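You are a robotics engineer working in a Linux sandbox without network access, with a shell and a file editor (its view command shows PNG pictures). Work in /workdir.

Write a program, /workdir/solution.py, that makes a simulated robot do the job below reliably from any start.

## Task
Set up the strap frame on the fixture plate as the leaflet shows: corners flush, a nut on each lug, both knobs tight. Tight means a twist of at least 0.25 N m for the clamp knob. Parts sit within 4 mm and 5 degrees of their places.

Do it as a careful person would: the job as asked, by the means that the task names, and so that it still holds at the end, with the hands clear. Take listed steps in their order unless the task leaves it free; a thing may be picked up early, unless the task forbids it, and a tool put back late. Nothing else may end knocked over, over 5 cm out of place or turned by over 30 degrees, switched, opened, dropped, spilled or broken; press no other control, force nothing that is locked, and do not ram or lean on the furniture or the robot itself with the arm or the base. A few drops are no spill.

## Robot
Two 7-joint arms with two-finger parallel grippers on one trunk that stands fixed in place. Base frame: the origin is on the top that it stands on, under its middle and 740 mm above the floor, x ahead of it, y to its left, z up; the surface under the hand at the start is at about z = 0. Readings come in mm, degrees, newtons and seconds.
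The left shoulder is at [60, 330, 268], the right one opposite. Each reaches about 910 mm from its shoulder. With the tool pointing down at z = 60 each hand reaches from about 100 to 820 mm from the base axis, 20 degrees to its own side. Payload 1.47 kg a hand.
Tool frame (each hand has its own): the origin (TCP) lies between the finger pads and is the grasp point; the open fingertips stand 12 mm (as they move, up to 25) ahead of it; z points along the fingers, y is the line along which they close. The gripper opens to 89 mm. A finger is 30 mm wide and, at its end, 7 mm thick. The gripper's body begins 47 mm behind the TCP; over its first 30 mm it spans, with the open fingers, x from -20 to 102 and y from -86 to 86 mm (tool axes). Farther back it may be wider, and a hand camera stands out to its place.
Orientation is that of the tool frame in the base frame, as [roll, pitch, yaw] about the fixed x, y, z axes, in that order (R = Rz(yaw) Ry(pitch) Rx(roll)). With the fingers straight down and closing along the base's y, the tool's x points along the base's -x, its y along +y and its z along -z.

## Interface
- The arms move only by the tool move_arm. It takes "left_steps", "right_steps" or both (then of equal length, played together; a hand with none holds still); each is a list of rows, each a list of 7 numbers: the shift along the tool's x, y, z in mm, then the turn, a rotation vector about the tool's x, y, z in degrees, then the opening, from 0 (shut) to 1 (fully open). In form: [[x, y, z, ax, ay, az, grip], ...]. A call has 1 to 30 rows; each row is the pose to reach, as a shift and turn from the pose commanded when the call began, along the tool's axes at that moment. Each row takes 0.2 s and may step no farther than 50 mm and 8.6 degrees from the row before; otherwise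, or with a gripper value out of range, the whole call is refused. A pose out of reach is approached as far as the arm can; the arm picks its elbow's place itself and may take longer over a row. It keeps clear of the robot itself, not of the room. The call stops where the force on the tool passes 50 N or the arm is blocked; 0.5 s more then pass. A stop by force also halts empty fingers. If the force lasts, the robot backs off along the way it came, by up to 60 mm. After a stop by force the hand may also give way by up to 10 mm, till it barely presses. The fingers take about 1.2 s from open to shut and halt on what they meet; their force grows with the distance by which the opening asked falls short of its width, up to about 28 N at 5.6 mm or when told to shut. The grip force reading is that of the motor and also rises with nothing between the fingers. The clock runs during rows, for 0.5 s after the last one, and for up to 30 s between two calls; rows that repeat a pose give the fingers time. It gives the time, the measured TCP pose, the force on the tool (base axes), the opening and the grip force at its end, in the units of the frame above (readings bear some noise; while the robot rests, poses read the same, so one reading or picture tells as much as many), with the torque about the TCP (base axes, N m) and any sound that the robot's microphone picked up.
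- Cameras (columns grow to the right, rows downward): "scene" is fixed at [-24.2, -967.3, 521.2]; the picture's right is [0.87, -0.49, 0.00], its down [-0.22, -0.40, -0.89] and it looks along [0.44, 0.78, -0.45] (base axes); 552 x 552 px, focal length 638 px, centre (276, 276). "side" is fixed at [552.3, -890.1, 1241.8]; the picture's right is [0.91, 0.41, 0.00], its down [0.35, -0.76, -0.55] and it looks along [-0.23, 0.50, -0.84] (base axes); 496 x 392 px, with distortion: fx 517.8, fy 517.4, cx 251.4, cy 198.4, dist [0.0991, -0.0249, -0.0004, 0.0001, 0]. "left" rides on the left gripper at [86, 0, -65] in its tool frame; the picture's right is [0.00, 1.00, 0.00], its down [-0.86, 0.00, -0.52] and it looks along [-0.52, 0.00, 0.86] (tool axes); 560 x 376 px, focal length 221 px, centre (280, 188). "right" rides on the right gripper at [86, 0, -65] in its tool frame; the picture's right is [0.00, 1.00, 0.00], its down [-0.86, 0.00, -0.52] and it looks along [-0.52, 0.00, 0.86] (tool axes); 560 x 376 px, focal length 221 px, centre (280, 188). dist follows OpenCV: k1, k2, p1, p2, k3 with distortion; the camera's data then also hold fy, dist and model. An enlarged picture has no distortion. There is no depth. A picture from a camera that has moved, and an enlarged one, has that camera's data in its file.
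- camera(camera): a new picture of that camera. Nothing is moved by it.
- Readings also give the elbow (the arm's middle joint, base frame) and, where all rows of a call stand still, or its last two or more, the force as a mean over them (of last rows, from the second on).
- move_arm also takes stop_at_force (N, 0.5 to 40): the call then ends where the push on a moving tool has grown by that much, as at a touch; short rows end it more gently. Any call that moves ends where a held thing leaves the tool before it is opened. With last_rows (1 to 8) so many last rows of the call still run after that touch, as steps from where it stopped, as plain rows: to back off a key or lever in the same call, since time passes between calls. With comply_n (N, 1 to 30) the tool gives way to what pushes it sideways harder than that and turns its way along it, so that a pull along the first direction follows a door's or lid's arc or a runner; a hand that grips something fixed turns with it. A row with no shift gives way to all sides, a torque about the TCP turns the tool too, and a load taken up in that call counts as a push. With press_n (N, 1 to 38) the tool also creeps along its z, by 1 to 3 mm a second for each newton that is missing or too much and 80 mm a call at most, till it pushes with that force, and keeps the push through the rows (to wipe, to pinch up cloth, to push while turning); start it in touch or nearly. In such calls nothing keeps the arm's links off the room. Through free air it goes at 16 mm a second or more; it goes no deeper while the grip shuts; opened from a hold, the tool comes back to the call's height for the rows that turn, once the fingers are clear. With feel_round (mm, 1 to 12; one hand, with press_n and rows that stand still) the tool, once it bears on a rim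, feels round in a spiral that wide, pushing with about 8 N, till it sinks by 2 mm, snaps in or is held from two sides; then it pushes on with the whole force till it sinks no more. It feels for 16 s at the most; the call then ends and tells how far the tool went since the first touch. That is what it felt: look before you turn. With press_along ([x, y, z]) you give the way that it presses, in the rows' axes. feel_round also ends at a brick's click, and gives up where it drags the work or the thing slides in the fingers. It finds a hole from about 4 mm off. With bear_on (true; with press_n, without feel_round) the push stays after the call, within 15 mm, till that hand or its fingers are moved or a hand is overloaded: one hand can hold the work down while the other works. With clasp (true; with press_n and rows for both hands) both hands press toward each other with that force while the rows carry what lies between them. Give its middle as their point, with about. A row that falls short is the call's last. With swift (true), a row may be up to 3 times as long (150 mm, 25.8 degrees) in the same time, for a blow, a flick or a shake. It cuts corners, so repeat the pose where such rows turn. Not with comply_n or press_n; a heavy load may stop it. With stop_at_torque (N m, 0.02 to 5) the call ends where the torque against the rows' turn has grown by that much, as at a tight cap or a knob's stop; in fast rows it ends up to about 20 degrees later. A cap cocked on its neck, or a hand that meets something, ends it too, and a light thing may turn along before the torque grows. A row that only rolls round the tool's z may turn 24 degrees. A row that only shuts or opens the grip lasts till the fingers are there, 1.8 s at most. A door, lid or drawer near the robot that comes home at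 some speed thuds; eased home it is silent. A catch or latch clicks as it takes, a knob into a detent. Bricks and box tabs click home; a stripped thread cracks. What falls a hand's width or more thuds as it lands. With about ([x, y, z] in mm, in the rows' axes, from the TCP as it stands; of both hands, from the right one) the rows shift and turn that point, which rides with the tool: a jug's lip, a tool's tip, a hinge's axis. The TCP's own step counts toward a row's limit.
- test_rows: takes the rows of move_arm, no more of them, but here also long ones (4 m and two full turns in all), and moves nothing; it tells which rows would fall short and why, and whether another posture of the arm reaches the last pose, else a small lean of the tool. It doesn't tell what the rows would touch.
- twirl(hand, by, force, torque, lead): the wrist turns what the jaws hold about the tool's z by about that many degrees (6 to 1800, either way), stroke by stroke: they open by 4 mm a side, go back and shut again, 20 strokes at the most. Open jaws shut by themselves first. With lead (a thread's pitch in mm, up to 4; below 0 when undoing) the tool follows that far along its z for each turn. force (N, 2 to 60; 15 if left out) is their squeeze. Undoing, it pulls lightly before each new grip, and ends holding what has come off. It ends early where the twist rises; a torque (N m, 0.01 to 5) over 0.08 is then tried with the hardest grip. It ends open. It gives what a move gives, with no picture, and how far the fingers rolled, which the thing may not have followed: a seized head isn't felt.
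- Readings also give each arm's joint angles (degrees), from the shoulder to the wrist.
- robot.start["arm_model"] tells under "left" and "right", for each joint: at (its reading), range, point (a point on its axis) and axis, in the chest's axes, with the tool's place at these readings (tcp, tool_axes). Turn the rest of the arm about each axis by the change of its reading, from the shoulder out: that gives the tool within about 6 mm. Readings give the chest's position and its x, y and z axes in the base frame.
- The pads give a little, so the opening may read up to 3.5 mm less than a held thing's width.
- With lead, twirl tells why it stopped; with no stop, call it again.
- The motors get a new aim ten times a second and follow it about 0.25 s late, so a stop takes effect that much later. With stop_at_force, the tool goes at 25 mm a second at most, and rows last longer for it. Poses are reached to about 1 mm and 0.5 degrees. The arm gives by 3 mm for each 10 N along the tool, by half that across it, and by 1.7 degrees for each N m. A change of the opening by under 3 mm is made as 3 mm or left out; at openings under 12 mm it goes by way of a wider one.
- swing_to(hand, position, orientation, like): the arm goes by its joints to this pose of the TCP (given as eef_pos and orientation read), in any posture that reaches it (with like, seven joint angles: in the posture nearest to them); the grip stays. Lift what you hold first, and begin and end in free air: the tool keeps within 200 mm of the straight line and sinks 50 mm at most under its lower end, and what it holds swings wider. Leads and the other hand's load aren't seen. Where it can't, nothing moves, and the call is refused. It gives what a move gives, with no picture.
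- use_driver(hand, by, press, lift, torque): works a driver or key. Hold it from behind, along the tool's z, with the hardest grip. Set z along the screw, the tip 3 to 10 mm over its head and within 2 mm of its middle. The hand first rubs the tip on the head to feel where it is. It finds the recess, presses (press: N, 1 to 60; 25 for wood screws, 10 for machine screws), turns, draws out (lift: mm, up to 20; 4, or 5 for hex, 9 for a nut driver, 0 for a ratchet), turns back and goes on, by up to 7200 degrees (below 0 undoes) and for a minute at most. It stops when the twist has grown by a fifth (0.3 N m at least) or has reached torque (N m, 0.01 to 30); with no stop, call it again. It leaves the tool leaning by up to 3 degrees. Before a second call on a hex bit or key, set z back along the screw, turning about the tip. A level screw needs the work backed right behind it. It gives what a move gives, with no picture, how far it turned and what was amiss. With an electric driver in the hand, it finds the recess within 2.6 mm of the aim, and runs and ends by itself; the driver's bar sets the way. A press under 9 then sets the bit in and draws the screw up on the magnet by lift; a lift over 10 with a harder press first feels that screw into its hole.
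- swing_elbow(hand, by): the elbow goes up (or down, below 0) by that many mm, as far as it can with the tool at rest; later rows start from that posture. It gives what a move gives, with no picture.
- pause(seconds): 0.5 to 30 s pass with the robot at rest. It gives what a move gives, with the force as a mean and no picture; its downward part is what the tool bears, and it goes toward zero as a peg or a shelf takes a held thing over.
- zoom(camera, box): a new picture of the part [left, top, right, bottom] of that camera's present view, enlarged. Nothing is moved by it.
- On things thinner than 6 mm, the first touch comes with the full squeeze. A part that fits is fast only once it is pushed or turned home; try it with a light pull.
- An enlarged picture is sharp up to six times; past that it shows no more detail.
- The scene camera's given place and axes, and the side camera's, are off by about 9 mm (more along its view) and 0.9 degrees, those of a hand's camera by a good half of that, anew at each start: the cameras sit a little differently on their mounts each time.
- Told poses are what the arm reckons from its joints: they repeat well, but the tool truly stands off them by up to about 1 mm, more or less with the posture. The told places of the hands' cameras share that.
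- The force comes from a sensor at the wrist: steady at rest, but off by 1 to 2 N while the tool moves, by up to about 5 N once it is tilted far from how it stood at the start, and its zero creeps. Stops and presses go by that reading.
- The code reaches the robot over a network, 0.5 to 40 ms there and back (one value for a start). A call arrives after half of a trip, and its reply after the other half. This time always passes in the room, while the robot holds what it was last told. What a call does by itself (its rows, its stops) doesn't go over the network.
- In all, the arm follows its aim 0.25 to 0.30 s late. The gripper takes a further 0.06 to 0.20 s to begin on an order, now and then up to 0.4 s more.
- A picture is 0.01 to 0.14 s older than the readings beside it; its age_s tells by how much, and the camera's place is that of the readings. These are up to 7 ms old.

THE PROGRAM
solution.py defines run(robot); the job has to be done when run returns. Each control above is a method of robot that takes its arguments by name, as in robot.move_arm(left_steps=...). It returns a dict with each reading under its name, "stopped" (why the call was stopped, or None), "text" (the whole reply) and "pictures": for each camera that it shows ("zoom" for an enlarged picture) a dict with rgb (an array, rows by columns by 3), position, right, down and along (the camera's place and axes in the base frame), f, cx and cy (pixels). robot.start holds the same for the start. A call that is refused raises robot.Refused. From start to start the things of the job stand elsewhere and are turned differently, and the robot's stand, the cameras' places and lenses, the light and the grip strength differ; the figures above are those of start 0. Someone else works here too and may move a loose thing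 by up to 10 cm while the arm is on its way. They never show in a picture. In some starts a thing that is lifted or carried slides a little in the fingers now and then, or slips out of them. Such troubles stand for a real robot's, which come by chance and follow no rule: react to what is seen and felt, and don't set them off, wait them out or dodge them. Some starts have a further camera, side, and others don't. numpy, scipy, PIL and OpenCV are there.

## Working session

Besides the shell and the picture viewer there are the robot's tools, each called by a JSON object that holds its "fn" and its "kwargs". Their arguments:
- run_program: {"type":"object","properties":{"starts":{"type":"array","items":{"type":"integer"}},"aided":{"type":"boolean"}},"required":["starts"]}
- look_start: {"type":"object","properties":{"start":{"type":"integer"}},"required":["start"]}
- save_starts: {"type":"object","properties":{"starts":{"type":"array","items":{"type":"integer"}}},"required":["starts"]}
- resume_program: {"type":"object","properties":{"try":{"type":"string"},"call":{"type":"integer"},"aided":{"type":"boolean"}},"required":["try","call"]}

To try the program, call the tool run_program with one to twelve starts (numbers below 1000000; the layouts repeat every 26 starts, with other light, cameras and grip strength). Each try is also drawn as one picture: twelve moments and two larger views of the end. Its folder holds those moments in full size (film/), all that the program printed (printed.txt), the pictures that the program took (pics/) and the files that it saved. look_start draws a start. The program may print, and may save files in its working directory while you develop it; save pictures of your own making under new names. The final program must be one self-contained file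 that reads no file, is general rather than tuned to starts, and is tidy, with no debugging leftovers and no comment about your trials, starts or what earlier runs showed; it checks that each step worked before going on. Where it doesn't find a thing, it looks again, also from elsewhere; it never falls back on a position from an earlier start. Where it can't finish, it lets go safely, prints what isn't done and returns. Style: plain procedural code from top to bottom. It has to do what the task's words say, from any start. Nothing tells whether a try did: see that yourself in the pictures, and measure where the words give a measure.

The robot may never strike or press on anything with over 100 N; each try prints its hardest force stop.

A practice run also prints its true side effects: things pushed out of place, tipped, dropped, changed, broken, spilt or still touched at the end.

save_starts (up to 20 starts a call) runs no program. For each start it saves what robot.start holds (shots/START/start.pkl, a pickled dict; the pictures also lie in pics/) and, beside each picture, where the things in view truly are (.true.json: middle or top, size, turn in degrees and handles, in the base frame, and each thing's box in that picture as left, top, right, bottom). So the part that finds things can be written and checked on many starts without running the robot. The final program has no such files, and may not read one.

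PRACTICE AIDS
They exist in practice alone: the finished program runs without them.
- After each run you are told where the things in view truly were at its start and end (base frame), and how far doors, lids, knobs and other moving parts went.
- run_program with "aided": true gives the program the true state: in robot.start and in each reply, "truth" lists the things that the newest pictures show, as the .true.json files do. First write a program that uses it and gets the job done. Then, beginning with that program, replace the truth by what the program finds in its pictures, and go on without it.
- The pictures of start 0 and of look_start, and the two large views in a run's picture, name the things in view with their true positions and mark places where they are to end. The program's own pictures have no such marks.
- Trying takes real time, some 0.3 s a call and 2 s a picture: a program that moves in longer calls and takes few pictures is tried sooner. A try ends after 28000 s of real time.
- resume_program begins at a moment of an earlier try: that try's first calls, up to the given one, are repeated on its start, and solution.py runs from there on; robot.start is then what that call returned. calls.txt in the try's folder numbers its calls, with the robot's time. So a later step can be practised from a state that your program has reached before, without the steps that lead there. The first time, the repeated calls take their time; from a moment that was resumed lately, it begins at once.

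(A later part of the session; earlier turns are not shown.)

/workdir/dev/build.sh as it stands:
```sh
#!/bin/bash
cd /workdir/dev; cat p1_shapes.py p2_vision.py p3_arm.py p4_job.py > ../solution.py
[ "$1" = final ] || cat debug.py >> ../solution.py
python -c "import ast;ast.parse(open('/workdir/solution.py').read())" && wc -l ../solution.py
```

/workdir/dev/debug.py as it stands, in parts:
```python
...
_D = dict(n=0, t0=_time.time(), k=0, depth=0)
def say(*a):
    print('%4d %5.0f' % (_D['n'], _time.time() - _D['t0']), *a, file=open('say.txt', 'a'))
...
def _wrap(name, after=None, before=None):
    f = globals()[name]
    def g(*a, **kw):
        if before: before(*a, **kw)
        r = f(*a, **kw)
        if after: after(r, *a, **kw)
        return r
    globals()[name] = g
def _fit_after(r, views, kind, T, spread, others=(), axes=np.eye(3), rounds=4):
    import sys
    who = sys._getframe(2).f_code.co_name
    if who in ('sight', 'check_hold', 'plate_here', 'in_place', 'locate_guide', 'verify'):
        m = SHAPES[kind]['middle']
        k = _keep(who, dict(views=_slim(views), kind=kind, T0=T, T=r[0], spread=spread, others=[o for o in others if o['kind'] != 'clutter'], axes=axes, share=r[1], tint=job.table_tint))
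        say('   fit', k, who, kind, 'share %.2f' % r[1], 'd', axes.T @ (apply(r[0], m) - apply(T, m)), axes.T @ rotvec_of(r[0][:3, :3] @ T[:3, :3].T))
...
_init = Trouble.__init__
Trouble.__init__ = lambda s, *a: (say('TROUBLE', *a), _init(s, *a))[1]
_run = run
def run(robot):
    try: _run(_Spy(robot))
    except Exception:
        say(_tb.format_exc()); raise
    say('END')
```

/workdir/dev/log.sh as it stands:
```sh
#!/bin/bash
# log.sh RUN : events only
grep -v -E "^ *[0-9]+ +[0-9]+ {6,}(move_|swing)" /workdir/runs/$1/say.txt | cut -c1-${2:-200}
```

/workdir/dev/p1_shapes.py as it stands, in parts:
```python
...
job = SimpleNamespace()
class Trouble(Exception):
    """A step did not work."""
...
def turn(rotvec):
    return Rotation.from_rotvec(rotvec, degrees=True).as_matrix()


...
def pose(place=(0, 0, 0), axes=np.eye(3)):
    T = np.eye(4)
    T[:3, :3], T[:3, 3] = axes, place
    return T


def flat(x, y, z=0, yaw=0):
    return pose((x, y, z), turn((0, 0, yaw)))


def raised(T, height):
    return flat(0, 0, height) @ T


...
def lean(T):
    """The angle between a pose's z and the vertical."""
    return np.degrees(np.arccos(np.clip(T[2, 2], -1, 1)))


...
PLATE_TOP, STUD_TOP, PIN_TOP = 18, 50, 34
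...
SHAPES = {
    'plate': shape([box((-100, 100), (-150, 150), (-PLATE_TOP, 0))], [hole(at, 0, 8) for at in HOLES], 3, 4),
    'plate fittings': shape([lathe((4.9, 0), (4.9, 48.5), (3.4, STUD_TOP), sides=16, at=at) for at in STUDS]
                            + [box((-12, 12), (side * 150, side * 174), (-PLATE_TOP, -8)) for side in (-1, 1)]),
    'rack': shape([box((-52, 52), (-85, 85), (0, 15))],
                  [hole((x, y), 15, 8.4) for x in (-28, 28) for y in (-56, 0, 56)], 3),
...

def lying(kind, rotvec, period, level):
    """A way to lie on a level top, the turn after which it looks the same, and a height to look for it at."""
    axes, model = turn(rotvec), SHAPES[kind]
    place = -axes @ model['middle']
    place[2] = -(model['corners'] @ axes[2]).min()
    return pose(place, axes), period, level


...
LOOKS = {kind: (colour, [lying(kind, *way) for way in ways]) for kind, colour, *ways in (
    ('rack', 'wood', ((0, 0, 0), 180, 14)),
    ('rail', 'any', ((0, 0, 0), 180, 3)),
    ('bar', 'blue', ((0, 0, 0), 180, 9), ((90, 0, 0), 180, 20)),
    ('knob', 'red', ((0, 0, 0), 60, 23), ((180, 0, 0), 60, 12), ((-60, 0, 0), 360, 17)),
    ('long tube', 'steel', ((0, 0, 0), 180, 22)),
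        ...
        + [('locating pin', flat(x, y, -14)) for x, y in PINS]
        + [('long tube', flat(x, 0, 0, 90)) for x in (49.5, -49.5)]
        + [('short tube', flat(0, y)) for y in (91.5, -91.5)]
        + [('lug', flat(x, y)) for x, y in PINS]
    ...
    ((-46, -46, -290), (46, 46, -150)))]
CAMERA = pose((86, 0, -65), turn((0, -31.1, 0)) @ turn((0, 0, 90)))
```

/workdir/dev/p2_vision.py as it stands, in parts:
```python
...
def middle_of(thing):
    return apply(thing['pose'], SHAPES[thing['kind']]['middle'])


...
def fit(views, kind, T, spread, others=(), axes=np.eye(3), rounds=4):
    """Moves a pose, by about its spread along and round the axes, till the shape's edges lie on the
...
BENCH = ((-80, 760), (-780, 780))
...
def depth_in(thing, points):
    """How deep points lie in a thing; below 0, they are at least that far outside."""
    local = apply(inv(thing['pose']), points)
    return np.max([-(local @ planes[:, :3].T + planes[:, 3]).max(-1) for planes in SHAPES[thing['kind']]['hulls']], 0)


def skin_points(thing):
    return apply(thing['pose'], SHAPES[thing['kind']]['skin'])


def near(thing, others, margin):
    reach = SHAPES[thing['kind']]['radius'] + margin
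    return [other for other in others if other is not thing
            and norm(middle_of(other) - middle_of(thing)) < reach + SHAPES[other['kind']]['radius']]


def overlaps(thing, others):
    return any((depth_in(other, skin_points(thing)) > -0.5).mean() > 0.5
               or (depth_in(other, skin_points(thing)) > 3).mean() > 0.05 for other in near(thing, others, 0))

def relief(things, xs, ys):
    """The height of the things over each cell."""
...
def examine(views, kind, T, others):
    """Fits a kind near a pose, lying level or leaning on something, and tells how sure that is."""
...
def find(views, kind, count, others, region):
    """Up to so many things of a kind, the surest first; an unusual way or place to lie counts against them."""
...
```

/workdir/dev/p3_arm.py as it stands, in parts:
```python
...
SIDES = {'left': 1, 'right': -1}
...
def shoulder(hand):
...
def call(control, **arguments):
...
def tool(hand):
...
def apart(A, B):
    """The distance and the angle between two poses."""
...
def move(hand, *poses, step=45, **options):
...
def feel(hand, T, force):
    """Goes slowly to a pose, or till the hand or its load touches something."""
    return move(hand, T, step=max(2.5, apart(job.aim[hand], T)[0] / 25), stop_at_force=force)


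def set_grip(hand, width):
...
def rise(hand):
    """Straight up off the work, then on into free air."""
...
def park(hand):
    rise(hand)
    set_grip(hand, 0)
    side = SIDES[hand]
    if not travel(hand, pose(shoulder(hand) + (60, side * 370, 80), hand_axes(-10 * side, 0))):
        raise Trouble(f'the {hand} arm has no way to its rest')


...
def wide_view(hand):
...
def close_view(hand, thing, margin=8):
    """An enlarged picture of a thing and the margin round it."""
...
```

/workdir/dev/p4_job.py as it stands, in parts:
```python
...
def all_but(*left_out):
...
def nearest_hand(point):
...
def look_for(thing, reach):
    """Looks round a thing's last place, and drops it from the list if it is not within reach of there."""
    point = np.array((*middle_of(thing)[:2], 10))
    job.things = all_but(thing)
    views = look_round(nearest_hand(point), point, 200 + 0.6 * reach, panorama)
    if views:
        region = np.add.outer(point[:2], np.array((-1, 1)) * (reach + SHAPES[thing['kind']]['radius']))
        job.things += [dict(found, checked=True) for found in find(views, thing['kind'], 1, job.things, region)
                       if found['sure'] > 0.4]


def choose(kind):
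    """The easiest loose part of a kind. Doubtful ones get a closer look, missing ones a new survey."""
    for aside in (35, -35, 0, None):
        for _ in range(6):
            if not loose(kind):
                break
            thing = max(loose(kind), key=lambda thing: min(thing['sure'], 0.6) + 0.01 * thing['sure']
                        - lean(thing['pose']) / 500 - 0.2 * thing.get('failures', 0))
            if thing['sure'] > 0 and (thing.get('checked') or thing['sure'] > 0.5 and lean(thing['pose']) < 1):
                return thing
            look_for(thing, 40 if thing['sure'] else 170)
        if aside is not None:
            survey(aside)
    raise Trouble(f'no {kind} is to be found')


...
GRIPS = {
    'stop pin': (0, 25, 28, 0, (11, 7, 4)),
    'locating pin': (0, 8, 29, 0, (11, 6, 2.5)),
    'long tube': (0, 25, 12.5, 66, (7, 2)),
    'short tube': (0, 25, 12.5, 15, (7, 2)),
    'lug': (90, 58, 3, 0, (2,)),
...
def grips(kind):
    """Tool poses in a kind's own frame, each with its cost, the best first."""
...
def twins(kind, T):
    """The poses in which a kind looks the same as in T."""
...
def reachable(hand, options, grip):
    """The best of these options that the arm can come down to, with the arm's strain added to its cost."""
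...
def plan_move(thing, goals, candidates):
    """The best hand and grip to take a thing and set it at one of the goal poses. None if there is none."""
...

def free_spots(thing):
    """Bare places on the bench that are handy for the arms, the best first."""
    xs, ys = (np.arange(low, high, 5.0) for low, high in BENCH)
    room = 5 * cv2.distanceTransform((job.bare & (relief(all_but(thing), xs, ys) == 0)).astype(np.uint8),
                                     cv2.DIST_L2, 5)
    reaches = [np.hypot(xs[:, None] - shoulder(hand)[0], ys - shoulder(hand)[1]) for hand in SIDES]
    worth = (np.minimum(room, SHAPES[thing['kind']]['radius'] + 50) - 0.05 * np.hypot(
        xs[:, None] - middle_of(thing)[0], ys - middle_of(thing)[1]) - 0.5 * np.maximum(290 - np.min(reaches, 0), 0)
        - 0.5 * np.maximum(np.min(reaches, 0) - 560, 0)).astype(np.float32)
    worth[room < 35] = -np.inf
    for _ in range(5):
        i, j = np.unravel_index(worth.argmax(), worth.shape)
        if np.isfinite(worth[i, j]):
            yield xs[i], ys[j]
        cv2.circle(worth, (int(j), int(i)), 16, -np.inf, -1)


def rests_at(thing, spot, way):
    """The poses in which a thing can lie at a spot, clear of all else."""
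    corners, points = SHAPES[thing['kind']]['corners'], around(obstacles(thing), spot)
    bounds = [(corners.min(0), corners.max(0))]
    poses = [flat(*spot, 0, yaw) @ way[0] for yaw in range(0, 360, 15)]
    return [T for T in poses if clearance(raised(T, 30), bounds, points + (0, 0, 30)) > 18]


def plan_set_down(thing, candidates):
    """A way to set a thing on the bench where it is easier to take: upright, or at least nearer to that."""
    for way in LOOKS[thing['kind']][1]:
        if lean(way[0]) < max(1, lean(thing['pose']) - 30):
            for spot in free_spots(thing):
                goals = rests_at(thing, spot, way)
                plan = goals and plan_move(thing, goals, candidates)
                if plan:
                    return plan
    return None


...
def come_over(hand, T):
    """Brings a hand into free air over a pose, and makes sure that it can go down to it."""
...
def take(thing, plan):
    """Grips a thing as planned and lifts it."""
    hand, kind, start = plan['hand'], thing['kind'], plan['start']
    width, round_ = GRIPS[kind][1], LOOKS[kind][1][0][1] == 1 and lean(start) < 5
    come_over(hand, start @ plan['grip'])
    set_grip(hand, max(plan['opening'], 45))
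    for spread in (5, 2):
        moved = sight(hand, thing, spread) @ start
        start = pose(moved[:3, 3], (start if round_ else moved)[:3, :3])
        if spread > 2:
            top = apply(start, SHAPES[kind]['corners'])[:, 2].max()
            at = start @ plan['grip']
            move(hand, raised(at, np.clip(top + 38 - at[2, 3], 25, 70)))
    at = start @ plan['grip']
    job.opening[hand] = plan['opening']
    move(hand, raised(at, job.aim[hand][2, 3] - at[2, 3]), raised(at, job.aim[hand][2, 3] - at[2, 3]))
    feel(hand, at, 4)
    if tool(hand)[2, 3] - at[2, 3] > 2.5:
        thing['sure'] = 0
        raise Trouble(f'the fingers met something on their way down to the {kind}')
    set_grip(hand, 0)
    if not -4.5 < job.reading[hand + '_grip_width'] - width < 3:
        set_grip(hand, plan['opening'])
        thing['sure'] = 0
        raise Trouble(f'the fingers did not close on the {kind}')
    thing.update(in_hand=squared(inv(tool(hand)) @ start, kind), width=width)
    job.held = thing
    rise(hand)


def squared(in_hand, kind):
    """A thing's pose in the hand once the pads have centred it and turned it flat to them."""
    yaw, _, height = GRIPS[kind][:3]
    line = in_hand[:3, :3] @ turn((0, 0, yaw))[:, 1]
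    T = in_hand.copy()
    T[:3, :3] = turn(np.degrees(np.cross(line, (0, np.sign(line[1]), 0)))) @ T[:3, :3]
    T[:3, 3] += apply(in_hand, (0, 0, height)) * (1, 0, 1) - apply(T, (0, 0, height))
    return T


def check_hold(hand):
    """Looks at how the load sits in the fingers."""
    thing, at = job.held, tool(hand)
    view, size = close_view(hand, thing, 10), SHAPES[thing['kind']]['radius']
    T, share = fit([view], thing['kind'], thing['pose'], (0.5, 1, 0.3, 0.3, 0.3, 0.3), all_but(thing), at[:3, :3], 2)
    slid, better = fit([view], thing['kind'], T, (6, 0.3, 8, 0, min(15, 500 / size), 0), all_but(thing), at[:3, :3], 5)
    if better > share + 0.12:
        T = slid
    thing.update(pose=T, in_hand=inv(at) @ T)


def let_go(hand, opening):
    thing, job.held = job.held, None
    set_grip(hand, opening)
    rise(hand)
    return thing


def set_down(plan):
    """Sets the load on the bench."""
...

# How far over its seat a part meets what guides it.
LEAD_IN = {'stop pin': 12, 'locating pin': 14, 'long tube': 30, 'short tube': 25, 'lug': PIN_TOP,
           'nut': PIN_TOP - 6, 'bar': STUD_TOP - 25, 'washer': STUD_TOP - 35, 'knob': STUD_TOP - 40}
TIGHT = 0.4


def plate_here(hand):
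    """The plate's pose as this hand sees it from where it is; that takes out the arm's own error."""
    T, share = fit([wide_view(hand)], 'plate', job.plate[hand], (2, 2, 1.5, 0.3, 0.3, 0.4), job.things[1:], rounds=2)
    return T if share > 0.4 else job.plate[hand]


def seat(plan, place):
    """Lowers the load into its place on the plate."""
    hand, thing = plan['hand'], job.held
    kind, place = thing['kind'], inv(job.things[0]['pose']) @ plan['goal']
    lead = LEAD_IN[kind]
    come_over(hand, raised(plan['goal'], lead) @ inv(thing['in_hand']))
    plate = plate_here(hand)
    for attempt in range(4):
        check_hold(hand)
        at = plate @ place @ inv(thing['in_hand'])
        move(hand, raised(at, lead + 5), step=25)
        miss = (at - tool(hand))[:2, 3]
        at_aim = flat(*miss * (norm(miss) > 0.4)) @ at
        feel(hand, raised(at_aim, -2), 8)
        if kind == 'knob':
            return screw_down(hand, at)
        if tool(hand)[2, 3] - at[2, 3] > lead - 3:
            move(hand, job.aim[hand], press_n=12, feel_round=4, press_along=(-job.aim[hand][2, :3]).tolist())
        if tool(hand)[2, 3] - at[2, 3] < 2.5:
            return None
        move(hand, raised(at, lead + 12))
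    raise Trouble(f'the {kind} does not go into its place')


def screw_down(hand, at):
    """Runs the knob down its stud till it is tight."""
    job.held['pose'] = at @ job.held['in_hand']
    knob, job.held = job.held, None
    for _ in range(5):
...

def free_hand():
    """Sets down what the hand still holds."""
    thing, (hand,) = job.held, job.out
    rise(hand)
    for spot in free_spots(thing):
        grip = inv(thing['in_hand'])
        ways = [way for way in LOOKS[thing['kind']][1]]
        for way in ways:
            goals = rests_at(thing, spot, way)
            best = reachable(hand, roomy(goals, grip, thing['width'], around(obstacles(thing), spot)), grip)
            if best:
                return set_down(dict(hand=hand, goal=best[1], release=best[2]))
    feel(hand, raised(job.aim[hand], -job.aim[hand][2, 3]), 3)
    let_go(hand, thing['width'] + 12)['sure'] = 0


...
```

```bash
cd /workdir; python - <<'E'
import re
def sub(f, a, b, n=1):
    s=open(f).read(); assert s.count(a)>=1, (f,a); open(f,'w').write(s.replace(a,b) if n==0 else s.replace(a,b,n))
p1,p2,p3,p4=['dev/'+f for f in('p1_shapes.py','p2_vision.py','p3_arm.py','p4_job.py')]
sub(p1,"for x in (49.5, -49.5)]","for x in (50, -50)]")
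sub(p1,"for y in (91.5, -91.5)]","for y in (91.2, -91.2)]")
sub(p1,"CAMERA = pose((86, 0, -65), turn((0, -31.1, 0)) @ turn((0, 0, 90)))\n","")
sub(p1,"}\n\n\n\ndef lying","}\n\n\ndef lying")
sub(p3,'''    return move(hand, T, step=max(2.5, apart(job.aim[hand], T)[0] / 25), stop_at_force=force)
''','''    start, way = job.aim[hand][:3, 3], (T - job.aim[hand])[:3, 3]
    arrived = move(hand, T, step=max(2.5, norm(way) / 25), stop_at_force=force)
    if not arrived:
        job.aim[hand] = pose(start + way * ((tool(hand)[:3, 3] - start) @ way) / (way @ way), T[:3, :3])
    return arrived


def centre_on(hand, T):
    """Takes out what the joints fall short of a pose, sideways."""
    for _ in range(3):
        miss = (T - tool(hand))[:2, 3]
        if norm(miss) < 0.45 or not feel(hand, flat(*miss) @ job.aim[hand], 6):
            return
''')
s=open(p4).read()
a=s.index('def check_hold'); b=s.index('def let_go')
s=s[:a]+'''def check_hold(hand):
    """Looks at how the load sits in the fingers."""
    thing, at = job.held, tool(hand)
    kind, others, view = thing['kind'], all_but(thing), close_view(hand, thing, 12)
    T, share = fit([view], kind, thing['pose'], (2.5, 1.5, 1, 0.5, 0.5, 0.5), others, at[:3, :3])
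    sway = min(12, 400 / SHAPES[kind]['radius'])
    slid, better = fit([view], kind, T, (6, 0.5, 7, 0.3, sway, 0.3), others, at[:3, :3], 5)
    if better > share + 0.12:
        T = slid
    thing.update(pose=T, in_hand=inv(at) @ T)


'''+s[b:]
a=s.index('# How far over its seat'); b=s.index('def free_hand')
s=s[:a]+'''# How far over its seat a part meets what guides it.
LEAD_IN = {'stop pin': 12, 'locating pin': 14, 'long tube': 30, 'short tube': 25, 'lug': PIN_TOP,
           'nut': PIN_TOP - 6, 'bar': STUD_TOP - 25, 'washer': STUD_TOP - 35, 'knob': STUD_TOP - 40}

# For parts that go down between others: the shifts, lengthwise and outward, at which to try to pass them.
SIDESTEPS = {'long tube': ((0, -2), (0, -4), (0, -6)),
             'short tube': ((0, 0), (1.5, 0), (-1.5, 0), (3, 0), (-3, 0)),
             'lug': ((0, 1.2), (0, 2.4), (0, 0), (2, 1.5), (-2, 1.5))}
TIGHT = 0.4


def plate_here(hand):
    """The plate's pose as this hand sees it from where it is; that takes out the arm's own error."""
    T, share = fit([wide_view(hand)], 'plate', job.plate[hand], (2, 2, 1.5, 0.3, 0.3, 0.4), job.things[1:], rounds=2)
    return T if share > 0.4 else job.plate[hand]


def over(hand, T):
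    return tool(hand)[2, 3] - T[2, 3]


def lower(hand, T, force):
    """Straight down to the height of a pose. Tells whether the hand got that far."""
    feel(hand, raised(job.aim[hand], T[2, 3] - job.aim[hand][2, 3]), force)
    return over(hand, T) < 4


def seat(hand, place):
    """Lowers the load into its place on the plate."""
    thing, kind = job.held, job.held['kind']
    lead, outward = LEAD_IN[kind], np.sign(place[:3, 1] @ place[:3, 3])
    come_over(hand, raised(job.plate[hand] @ place, lead) @ inv(thing['in_hand']))
    goal = plate_here(hand) @ place
    check_hold(hand)
    move(hand, raised(goal, lead + 22) @ inv(thing['in_hand']), step=25)
    for along, aside in SIDESTEPS.get(kind, [(0, 0)] * 3):
        check_hold(hand)
        at, beside = (goal @ flat(along, outward * shift) @ inv(thing['in_hand']) for shift in (0, aside))
        feel(hand, raised(beside, lead + 4), 6)
        centre_on(hand, beside)
        if kind == 'knob':
            lower(hand, at, 6)
            return screw_down(hand, at)
        if kind in SIDESTEPS:
            pause_at = raised(at, 9 if kind == 'lug' else 2)
            if lower(hand, pause_at, 7):
                centre_on(hand, at)
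                lower(hand, raised(at, -2), 10)
        elif not lower(hand, raised(at, -2), 10):
            move(hand, job.aim[hand], press_n=14, feel_round=4, press_along=(-job.aim[hand][2, :3]).tolist())
        if over(hand, at) < 2.5:
            return None
        move(hand, raised(job.aim[hand], lead + 12 - over(hand, at)), step=10)
    raise Trouble(f'the {kind} does not go into its place')


def screw_down(hand, at):
    """Runs the knob down its stud till it is tight."""
    job.held['pose'] = at @ job.held['in_hand']
    knob, job.held = job.held, None
    for _ in range(5):
        reply = call('twirl', hand=hand, by=1800, force=25, torque=TIGHT, lead=1.5)
        job.aim[hand] = tool(hand)
        if over(hand, at) < 1.5:
            break
    job.held = knob


def misfit(hand, thing, place):
    """The move, in the base frame, that would bring a part from where a picture shows it to its place."""
    goal = plate_here(hand) @ place
    kind, thing['pose'] = thing['kind'], goal
    sway = 30 if kind == 'knob' else min(10, 200 / SHAPES[kind]['radius'])
    T, share = fit([close_view(hand, thing)], kind, goal, (3, 3, 0, 0, 0, sway), all_but(thing))
    if kind == 'knob' or LOOKS[kind][1][0][1] == 1:
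        T = pose(T[:3, 3], goal[:3, :3])
    if share < 0.3:
        thing['sure'] = 0
        raise Trouble(f'the {kind} is not to be seen in its place')
    thing['pose'] = T
    return goal


def fit_held(plan, place):
    """Seats the load, lets go and looks; a part that lies a little off is nudged home."""
    hand, thing = plan['hand'], job.held
    seat(hand, place)
    for nudges in (2, 1, 0):
        left_at = tool(hand)
        let_go(hand, plan['release'])
        goal = misfit(hand, thing, place)
        distance, angle = apart(thing['pose'], goal)
        if distance < (1.3 if nudges and 'tube' in thing['kind'] else 3) and angle < (2 if nudges else 3.5):
            thing.update(place=place, pose=job.things[0]['pose'] @ place)
            return
        if nudges and thing['kind'] != 'knob':
            home = goal @ inv(thing['pose']) @ left_at
            move(hand, raised(left_at, 50), step=25)
            feel(hand, raised(left_at, 0.5), 4)
            centre_on(hand, left_at)
            grasp(hand, thing, thing['pose'], plan['release'])
            feel(hand, raised(home, 1), 8)
            centre_on(hand, home)
        else:
            break
    thing['sure'] = 0
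    raise Trouble(f"the {thing['kind']} does not sit in its place")


def try_part(kind, place):
    """One go at a step: it fits the part, or sets it or a neighbour where it is easier to take."""
    thing = choose(kind)
    direct = [(cost, grip) for cost, grip in grips(kind)
              if -grip[2, 2] > 0.8 and (kind != 'knob' or norm(grip[:2, 3]) < 0.1 and -grip[2, 2] > 0.999)]
    goals = twins(kind, job.things[0]['pose'] @ place)
    plan = plan_move(thing, goals, direct)
    if plan:
        take(thing, plan)
        fit_held(plan, inv(job.things[0]['pose']) @ plan['goal'])
        return True
    neighbours = [other for other in near(thing, job.things, 25) if other['kind'] in GRIPS and 'place' not in other]
    hands = sorted(SIDES, key=lambda hand: (reachable(hand, [(0, T, 0) for T in goals], direct[0][1]) or [9])[0])
    for mover in [thing] + sorted(neighbours, key=lambda other: -depth_in(other, skin_points(thing)).max()):
        plan = plan_set_down(mover, hands[:1] * (mover is thing))
        if plan:
            take(mover, plan)
            set_down(plan)
            return False
    thing.update(failures=thing.get('failures', 0) + 1, sure=0.4, checked=False)
    raise Trouble(f'there is no way to grip the {kind}')


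'''+s[b:]
a=s.index("    set_grip(hand, 0)\n    if not -4.5"); b=s.index("def squared")
s=s[:a]+'''    grasp(hand, thing, start, plan['opening'])
    rise(hand)


def grasp(hand, thing, T, opening):
    """Shuts the fingers on a thing that lies at T."""
    kind, width = thing['kind'], GRIPS[thing['kind']][1]
    set_grip(hand, 0)
    if not -4.5 < job.reading[hand + '_grip_width'] - width < 3:
        set_grip(hand, opening)
        thing['sure'] = 0
        raise Trouble(f'the fingers did not close on the {kind}')
    thing.update(in_hand=squared(inv(tool(hand)) @ T, kind), width=width)
    job.held = thing


'''+s[b:]
s=s.replace("width, round_ = GRIPS[kind][1], LOOKS[kind][1][0][1] == 1 and lean(start) < 5","round_ = LOOKS[kind][1][0][1] == 1 and lean(start) < 5")
a=s.index("def free_spots"); b=s.index("def rests_at")
s=s[:a]+'''def free_spots(thing, hands=()):
    """Bare places on the bench, handy for the arm nearest to a thing and for the hands named, the best first."""
    xs, ys = (np.arange(low, high, 5.0) for low, high in BENCH)
    room = 5 * cv2.distanceTransform((job.bare & (relief(all_but(thing), xs, ys) == 0)).astype(np.uint8),
                                     cv2.DIST_L2, 5)
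    x, y, _ = middle_of(thing)
    worth = np.minimum(room, SHAPES[thing['kind']]['radius'] + 50) - 0.05 * np.hypot(xs[:, None] - x, ys - y)
    for hand in {nearest_hand(middle_of(thing)), *hands}:
        reach = np.hypot(xs[:, None] - shoulder(hand)[0], ys - shoulder(hand)[1])
        worth -= 0.5 * np.abs(reach - np.clip(reach, 300, 560))
    worth = np.where(room < 35, -np.inf, worth).astype(np.float32)
    for _ in range(5):
        i, j = np.unravel_index(worth.argmax(), worth.shape)
        if np.isfinite(worth[i, j]):
            yield xs[i], ys[j]
        cv2.circle(worth, (int(j), int(i)), 16, -np.inf, -1)


'''+s[b:]
s=s.replace("def plan_set_down(thing, candidates):","def plan_set_down(thing, hands):").replace("for spot in free_spots(thing):\n                goals = rests_at(thing, spot, way)\n                plan = goals and plan_move(thing, goals, candidates)","for spot in free_spots(thing, hands):\n                goals = rests_at(thing, spot, way)\n                plan = goals and plan_move(thing, goals, grips(thing['kind']))")
a=s.index("    if views:\n        region"); b=s.index("def choose")
s=s[:a]+'''    if views:
        region = np.add.outer(point[:2], np.array((-1, 1)) * (reach + SHAPES[thing['kind']]['radius']))
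        found = find(views, thing['kind'], 1, job.things, region)
        best = max(found + [examine(views, thing['kind'], thing['pose'], job.things)], key=lambda one: one['sure'])
        if best['sure'] > 0.4 and not overlaps(best, job.things):
            job.things.append(dict(best, checked=True, failures=thing.get('failures', 0)))


'''+s[b:]
open(p4,'w').write(s)
sub('dev/debug.py',"'in_place', 'locate_guide'","'misfit', 'locate_guide'")
sub('dev/debug.py',"Trouble.__init__ = lambda s, *a: (say('TROUBLE', *a), _init(s, *a))[1]","""class _Enough(Exception): pass
def _trouble(s, *a):
    say('TROUBLE', *a); _init(s, *a); _D['troubles'] = _D.get('troubles', 0) + 1
    if _D['troubles'] > _MAX_TROUBLES: raise _Enough
Trouble.__init__ = _trouble
def _survey_before(a):
    _D['surveys'] = _D.get('surveys', 0) + 1
    if _D['surveys'] > _MAX_SURVEYS: raise _Enough
_wrap('survey', before=_survey_before)
_MAX_TROUBLES, _MAX_SURVEYS = 5, 1
_wrap('settle', before=lambda h, T, r: say('         err', (tool(h) - T)[:3, 3], '%.1f' % apart(tool(h), T)[1]) if not r['stopped'] else None)
_wrap('misfit', lambda r, h, t, p: say('misfit', t['kind'], (t['pose'] - r)[:3, 3], '%.1f' % apart(t['pose'], r)[1]))""")
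sub('dev/debug.py',"    except Exception:\n","    except _Enough: print('dev limit')\n    except Exception:\n")
sub('dev/log.sh',"(move_|swing)","(move_|swing|err)")
E
dev/build.sh
```

```text
1531 ../solution.py
```

{"fn": "run_program", "kwargs": {"starts": [2,1]}}

```text
start 2: the program ran to its end; ended at 1016 s after 839 calls; force stops 0; side effects: none; picture: runs/013_start2/film.png
truly, at the start (base frame, mm): stop pin middle [217.0, -360.0, 21.0], turned 127.0 degrees; stop pin middle [104.0, -518.0, 21.0], turned 0.0 degrees; stop pin middle [357.0, -595.0, 21.0], turned 90.0 degrees; stop pin middle [184.0, -169.0, 21.0], turned -10.0 degrees; locating pin middle [141.0, -217.0, 24.0], turned -128.0 degrees; strap lug middle [411.0, -352.0, 18.0], turned -90.0 degrees; weld nut middle [533.0, -534.0, 5.0], turned -142.0 degrees; long frame tube middle [324.0, 361.0, 13.0], turned -2.0 degrees; short frame tube middle [493.0, 237.0, 13.0], turned -27.0 degrees; clamp bar middle [479.0, 83.0, 5.0], turned -85.0 degrees; thick washer middle [411.0, -472.0, 18.0], turned -90.0 degrees; locating pin middle [530.0, -223.0, 24.0], turned -178.0 degrees; strap lug middle [411.0, -414.0, 18.0], turned -90.0 degrees; weld nut middle [485.0, -211.0, 5.0], turned 123.0 degrees; long frame tube middle [346.0, 166.0, 13.0], turned -14.0 degrees; short frame tube middle [506.0, -37.0, 13.0], turned -177.0 degrees
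truly, at the end (base frame, mm): stop pin middle [406.0, -45.0, 27.0], turned 179.0 degrees; stop pin middle [406.0, -195.0, 27.0], turned 96.0 degrees; stop pin middle [256.0, -45.0, 27.0], turned -175.0 degrees; stop pin middle [256.0, -195.0, 27.0], turned -5.0 degrees; locating pin middle [306.0, -245.0, 28.0], turned 169.0 degrees; strap lug middle [356.0, 6.0, 21.0], turned 90.0 degrees; weld nut middle [356.0, 5.0, 29.0], turned 30.0 degrees; long frame tube middle [281.0, -119.0, 31.0], turned -90.0 degrees; short frame tube middle [331.0, -211.0, 31.0], turned -90.0 degrees; clamp bar middle [331.0, -70.0, 48.0], turned -90.0 degrees; thick washer middle [332.0, -70.0, 56.0], turned -1.0 degrees; locating pin middle [356.0, 5.0, 28.0], turned 169.0 degrees; strap lug middle [305.0, -244.0, 21.0], turned 89.0 degrees; weld nut middle [306.0, -244.0, 29.0], turned 30.0 degrees; long frame tube middle [381.0, -119.0, 31.0], turned 90.0 degrees; short frame tube middle [332.0, -29.0, 31.0], turned -90.0 degrees
Trying again: the fingers did not close on the knob.
Trying again: the fingers did not close on the knob.
Trying again: the fingers did not close on the knob.
Trying again: the fingers did not close on the knob.
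Trying again: the fingers did not close on the knob.
dev limit

start 1: the program ran to its end; ended at 542 s after 441 calls; force stops 0; side effects: none; picture: runs/013_start1/film.png
truly, at the start (base frame, mm): stop pin middle [498.0, -216.0, 21.0], turned -63.0 degrees; stop pin middle [461.0, -63.0, 21.0], turned 127.0 degrees; stop pin middle [218.0, -167.0, 21.0], turned -52.0 degrees; stop pin middle [414.0, -461.0, 21.0], turned -54.0 degrees; locating pin middle [216.0, -437.0, 24.0], turned 120.0 degrees; strap lug middle [361.0, -202.0, 18.0], turned -90.0 degrees; weld nut middle [386.0, -148.0, 5.0], turned -168.0 degrees; long frame tube middle [156.0, 233.0, 13.0], turned -172.0 degrees; short frame tube middle [451.0, 126.0, 13.0], turned -103.0 degrees; clamp bar middle [470.0, 426.0, 5.0], turned -56.0 degrees; thick washer middle [361.0, -322.0, 18.0], turned -90.0 degrees; locating pin middle [98.0, -151.0, 24.0], turned 178.0 degrees; strap lug middle [361.0, -264.0, 18.0], turned -90.0 degrees; weld nut middle [449.0, -180.0, 5.0], turned -116.0 degrees; long frame tube middle [222.0, 457.0, 13.0], turned 47.0 degrees; short frame tube middle [442.0, 215.0, 13.0], turned -22.0 degrees
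truly, at the end (base frame, mm): stop pin middle [206.0, 105.0, 27.0], turned 36.0 degrees; stop pin middle [356.0, -45.0, 27.0], turned 104.0 degrees; stop pin middle [356.0, 105.0, 27.0], turned 9.0 degrees; stop pin middle [206.0, -45.0, 27.0], turned 27.0 degrees; locating pin middle [203.0, -67.0, 25.0], turned -64.0 degrees; strap lug middle [361.0, -202.0, 18.0], turned -90.0 degrees; weld nut middle [386.0, -148.0, 5.0], turned -168.0 degrees; long frame tube middle [156.0, 233.0, 13.0], turned -172.0 degrees; short frame tube middle [451.0, 126.0, 13.0], turned -103.0 degrees; clamp bar middle [470.0, 426.0, 5.0], turned -56.0 degrees; thick washer middle [361.0, -322.0, 18.0], turned -90.0 degrees; locating pin middle [306.0, 155.0, 28.0], turned 101.0 degrees; strap lug middle [361.0, -264.0, 18.0], turned -90.0 degrees; weld nut middle [449.0, -180.0, 5.0], turned -116.0 degrees; long frame tube middle [222.0, 457.0, 13.0], turned 47.0 degrees; short frame tube middle [442.0, 215.0, 13.0], turned -22.0 degrees
Trying again: the stop pin has slipped out of the fingers.
Trying again: the locating pin has slipped out of the fingers.
Trying again: there is no way to grip the locating pin.
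Trying again: there is no way to grip the locating pin.
Trying again: there is no way to grip the locating pin.
dev limit
```

```bash
cd /workdir; dev/log.sh 013_start2 150 | grep -v -E "plate_here|sight|TEXT|check_hold|fit .* misfit" | head -70; tail -32 runs/013_start2/say.txt | cut -c1-170
```

```text
  50    39 calibrate 8 [330.9 -119.7 18.0|y0.0 L0.0] [ 1.  -1.4  6.9] 1
 101    80 calibrate 8 [331.6 -118.9 18.2|y-0.0 L0.0] [4.2 2.8 1.7] 2
 101   128 stock 3 rack 0.88 [291.1 -418.5 0.0|y-180.0 L0.0]; rail 0.48 [410.9 -434.9 0.0|y0.3 L0.0]; bar 0.94 [478.6 84.1 0.0|y5.1 L0.0]; bar 0.93 [1
 101   128 STEP stop pin [75. 75.] 4
 101   154 plan stop pin [217.5 -358.6 0.0|y-6.7 L0.0] -> [406.2 -44.3 6.1|y-0.0 L0.0] right cost 3.7 pick [224.8 -359.4 44.7|y-186.7 L24.0] place [41
 125   188 misfit stop pin [0.1 0.1 0. ] 0.0
 125   188 STEP stop pin [ 75. -75.] 14
 125   193 plan stop pin [104.5 -516.0 0.0|y-6.3 L0.0] -> [406.2 -194.3 6.1|y-0.0 L0.0] right cost 2.4 pick [105.0 -518.9 41.9|y-261.3 L12.0] place [4
 153   220 misfit stop pin [0.2 0.1 0. ] 0.0
 153   220 STEP stop pin [-75.  75.] 24
 153   221 plan stop pin [357.0 -592.9 0.0|y9.2 L0.0] -> [256.2 -44.3 6.1|y-0.0 L0.0] right cost 0.4 pick [357.0 -592.9 42.2|y-215.8 L0.0] place [256.
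 180   245 misfit stop pin [-0.4 -0.1  0. ] 0.0
 180   245 STEP stop pin [-75. -75.] 34
 180   251 plan stop pin [184.1 -168.0 0.0|y-5.2 L0.0] -> [256.2 -194.3 6.1|y-0.0 L0.0] left cost 2.2 pick [183.6 -165.1 41.9|y-260.2 L12.0] place [25
 215   284 misfit stop pin [-0.2  0.  -0. ] 0.0
 215   284 STEP locating pin [ 25. 125.] 44
 215   285 plan locating pin [530.8 -221.7 -0.0|y1.2 L0.0] -> [356.2 5.7 4.1|y-0.0 L0.0] right cost 0.7 pick [530.8 -221.7 43.0|y-118.8 L0.0] place [3
 248   316 misfit locating pin [-0.2 -0.2  0. ] 0.0
 248   316 STEP locating pin [ -25. -125.] 54
 248   348 plan locating pin [141.4 -215.9 -0.0|y-1.7 L0.0] -> [306.2 -244.3 4.1|y-0.0 L0.0] right cost 4.1 pick [145.4 -209.4 46.3|y-121.7 L24.0] pla
 272   379 misfit locating pin [-0.2  0.1  0. ] 0.0
 272   379 STEP long tube [50.  0.] 64
 272   379 plan long tube [345.7 166.3 0.0|y-194.2 L0.0] -> [381.2 -119.3 18.1|y90.0 L0.0] right cost 0.9 pick [345.7 166.3 30.7|y-194.2 L0.0] place [
 298   403 misfit long tube [ 0.   0.5 -0. ] 0.6
 298   403 STEP long tube [-50.   0.] 74
 298   404 plan long tube [323.5 361.8 0.0|y-182.4 L0.0] -> [281.2 -119.3 18.1|y90.0 L0.0] left cost 1.6 pick [323.5 361.8 30.7|y-182.4 L0.0] place [2
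 335   436 misfit long tube [ 2. -2.  0.] 0.1
 347   445 misfit long tube [ 0.1 -0.8  0. ] 0.2
 347   445 STEP short tube [ 0.  91.2] 86
 347   446 plan short tube [506.7 -35.8 0.0|y-266.9 L0.0] -> [331.2 -28.1 18.1|y-0.0 L0.0] left cost 2.1 pick [506.7 -35.8 35.7|y-266.9 L0.0] place [3
 375   470 misfit short tube [ 0.3  0.  -0. ] 0.0
 375   470 STEP short tube [  0.  -91.2] 96
 375   471 plan short tube [492.3 237.7 0.0|y63.1 L0.0] -> [331.2 -210.5 18.1|y-0.0 L0.0] left cost 2.3 pick [492.3 237.7 35.7|y-116.9 L0.0] place [33
 401   494 misfit short tube [-0.5 -0.4  0. ] 0.1
 401   494 STEP lug [ 25. 125.] 106
 401   494 plan lug [411.1 -350.7 15.0|y-180.1 L0.0] -> [356.2 5.7 18.1|y-0.0 L0.0] right cost 0.9 pick [411.1 -350.7 37.7|y89.9 L0.0] place [356.2 5.
 439   532 misfit lug [-0.6  0.8  0. ] 0.1
 439   532 STEP lug [ -25. -125.] 116
 439   532 plan lug [411.0 -412.7 15.0|y0.0 L0.0] -> [306.2 -244.3 18.1|y-0.0 L0.0] right cost 1.7 pick [411.0 -412.7 37.7|y-270.0 L0.0] place [306.2 
 467   566 misfit lug [-0.6  0.8  0. ] 0.0
 467   566 STEP nut [ 25. 125.] 126
 467   566 plan nut [533.5 -532.8 0.0|y8.2 L0.0] -> [356.2 5.7 24.1|y-0.0 L0.0] right cost 2.3 pick [536.6 -536.7 26.6|y-231.8 L0.0] place [353.7 10.0
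 495   598 misfit nut [0.4 0.4 0. ] 0.2
 495   598 STEP nut [ -25. -125.] 136
 495   600 plan nut [484.7 -210.4 0.0|y34.0 L0.0] -> [306.2 -244.3 24.1|y-0.0 L0.0] right cost 2.9 pick [492.2 -205.4 26.6|y-146.0 L0.0] place [310.7 
 522   629 misfit nut [-0.6  0.9  0. ] 0.4
 522   629 STEP bar [ 0. 50.] 146
 522   629 plan bar [478.6 84.1 0.0|y5.1 L0.0] -> [331.2 -69.3 43.1|y-0.0 L0.0] left cost 1.1 pick [478.6 84.1 26.7|y-174.9 L0.0] place [331.2 -69.3 6
 556   664 misfit bar [-0.4 -0.5  0. ] 0.0
 556   664 STEP bar [  0. -50.] 156
 556   664 plan bar [160.8 35.7 0.0|y72.9 L0.0] -> [331.2 -169.3 43.1|y-0.0 L0.0] right cost 1.2 pick [160.8 35.7 26.7|y-107.1 L0.0] place [331.2 -169
 592   701 misfit bar [ 0.3 -0.1  0. ] 0.1
 592   701 STEP washer [ 0. 50.] 166
 592   701 plan washer [411.2 -470.3 15.0|y0.5 L0.0] -> [331.2 -69.3 53.1|y-0.0 L0.0] right cost 0.6 pick [411.2 -470.3 37.4|y-269.5 L0.0] place [331.
 618   730 misfit washer [0.6 0.2 0. ] 0.0
 618   730 STEP washer [  0. -50.] 176
 618   730 plan washer [411.1 -520.1 15.0|y-1.1 L0.0] -> [331.2 -169.3 53.1|y-0.0 L0.0] right cost 1.0 pick [411.1 -520.1 37.4|y88.9 L0.0] place [331.
 650   774 misfit washer [-0.2  0.1  0. ] 0.0
 650   774 STEP knob [ 0. 50.] 188
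 650   774 plan knob [549.8 -617.5 0.0|y58.7 L0.0] -> [331.2 -69.3 58.1|y-0.0 L0.0] right cost 0.7 pick [549.8 -617.5 35.7|y-181.3 L0.0] place [331.2 
 661   784 TROUBLE the fingers did not close on the knob
 661   784 plan knob [599.8 -421.7 0.0|y9.3 L0.0] -> [331.2 -69.3 58.1|y-0.0 L0.0] right cost 0.7 pick [599.8 -421.7 35.7|y69.3 L0.0] place [331.2 -69
 673   794 TROUBLE the fingers did not close on the knob
 703   816 find knob 4 ['0.83 [550.1 -616.6 0.0|y58.8 L0.0]'] 193
 703   817 plan knob [550.1 -616.6 0.0|y58.8 L0.0] -> [331.2 -69.3 58.1|y-0.0 L0.0] right cost 0.7 pick [550.1 -616.6 35.7|y-181.2 L0.0] place [331.2 
 714   827 TROUBLE the fingers did not close on the knob
 744   850 find knob 4 ['0.84 [549.9 -615.2 0.0|y58.9 L0.0]'] 196
 744   850 plan knob [549.9 -615.2 0.0|y58.9 L0.0] -> [331.2 -69.3 58.1|y-0.0 L0.0] right cost 0.7 pick [549.9 -615.2 35.7|y-181.1 L0.0] place [331.2 
 755   860 TROUBLE the fingers did not close on the knob
 785   883 find knob 4 ['0.83 [550.0 -614.4 0.0|y58.8 L0.0]'] 199
 798   895       move_ r [ 549.6 -615.   150. ] F [-0.3 -0.1  0.4] w 0.0 23.0 t979   
 798   895          err [-0.1 -0.4  0. ] 0.2
 799   898       swing r [ 630.1 -380.1  287.8] F [-0.4 -0.1  0.1] w 0.0 22.5 t983   
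 800   898          err [-0.1  0.2 -0. ] 0.1
 806   903       swing r [ 615.4 -438.8  223.1] F [-0.1 -0.2  0.3] w 0.0 22.6 t987   
 807   903          err [-0.5 -0.2 -0.4] 0.1
 813   908       swing r [ 567.4 -444.7  219.7] F [-0.2 -0.5  0. ] w 0.0 22.7 t991   
 814   908          err [ 0.5 -0.  -0.3] 0.1
 820   912       swing r [ 587.8 -402.6  222.6] F [-0.2 -0.1  0.1] w 0.0 22.9 t994   
 821   913          err [-0.1 -0.2  0.3] 0.3
 826   917 find knob 4 ['0.85 [600.4 -422.0 0.0|y9.1 L0.0]'] 202
 826   918 plan knob [600.4 -422.0 0.0|y9.1 L0.0] -> [331.2 -69.3 58.1|y-0.0 L0.0] right cost 0.7 pick [600.4 -422.0 35.7|y69.1 L0.0] place [331.2 -69.3 93.8|y-120.0 L0.0
 827   923       swing r [ 600.2 -421.9  240.2] F [-0.3 -0.3  0.2] w 0.0 22.8 t1004   
 828   924          err [-0.2 -0.   0.1] 0.0
 829   924       swing r [ 601.  -422.3  150.3] F [-0.2 -0.4  0.3] w 0.0 22.7 t1006   
 830   925          err [ 0.4 -0.2  0.4] 0.0
 832   925       move_ r [ 600.8 -422.2  150.3] F [-0.2 -0.2  0.2] w 49.6 0.1 t1008   
 832   925          err [ 0.4 -0.2  0.3] 0.0
 833   926    fit 203 sight knob share 0.69 d [0.1 0.2 0. ] [ 0.   0.  -0.1]
 834   927       move_ r [ 600.2 -422.1   65.6] F [-0.1 -0.2  0.2] w 49.6 0.0 t1010   
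 834   927          err [-0.3 -0.3  0.1] 0.2
 835   928    fit 204 sight knob share 0.68 d [ 0. -0.  0.] [0. 0. 0.]
 836   928       move_ r [ 600.2 -422.1   65.5] F [-0.1 -0.2  0.2] w 49.6 0.0 t1011   
 836   928          err [-0.3 -0.3  0. ] 0.1
 837   930       move_ r [ 600.5 -422.2   35.7] F [-0.2 -0.4  0.1] w 49.6 0.0 t1014 {'stop_at_force': 4}  
 837   930          err [ 0.  -0.4 -0. ] 0.1
 838   930       move_ r [ 600.5 -422.2   35.8] F [-0.3 -0.3  0.7] w 38.8 28.5 t1015   
 838   930          err [ 0.  -0.4  0.1] 0.1
 839   931       move_ r [ 600.5 -422.2   35.7] F [-0.3 -0.4  0.3] w 49.3 0.0 t1016   
 839   931          err [ 0.  -0.4 -0. ] 0.1
 839   931 TROUBLE the fingers did not close on the knob
 839   931 END
```

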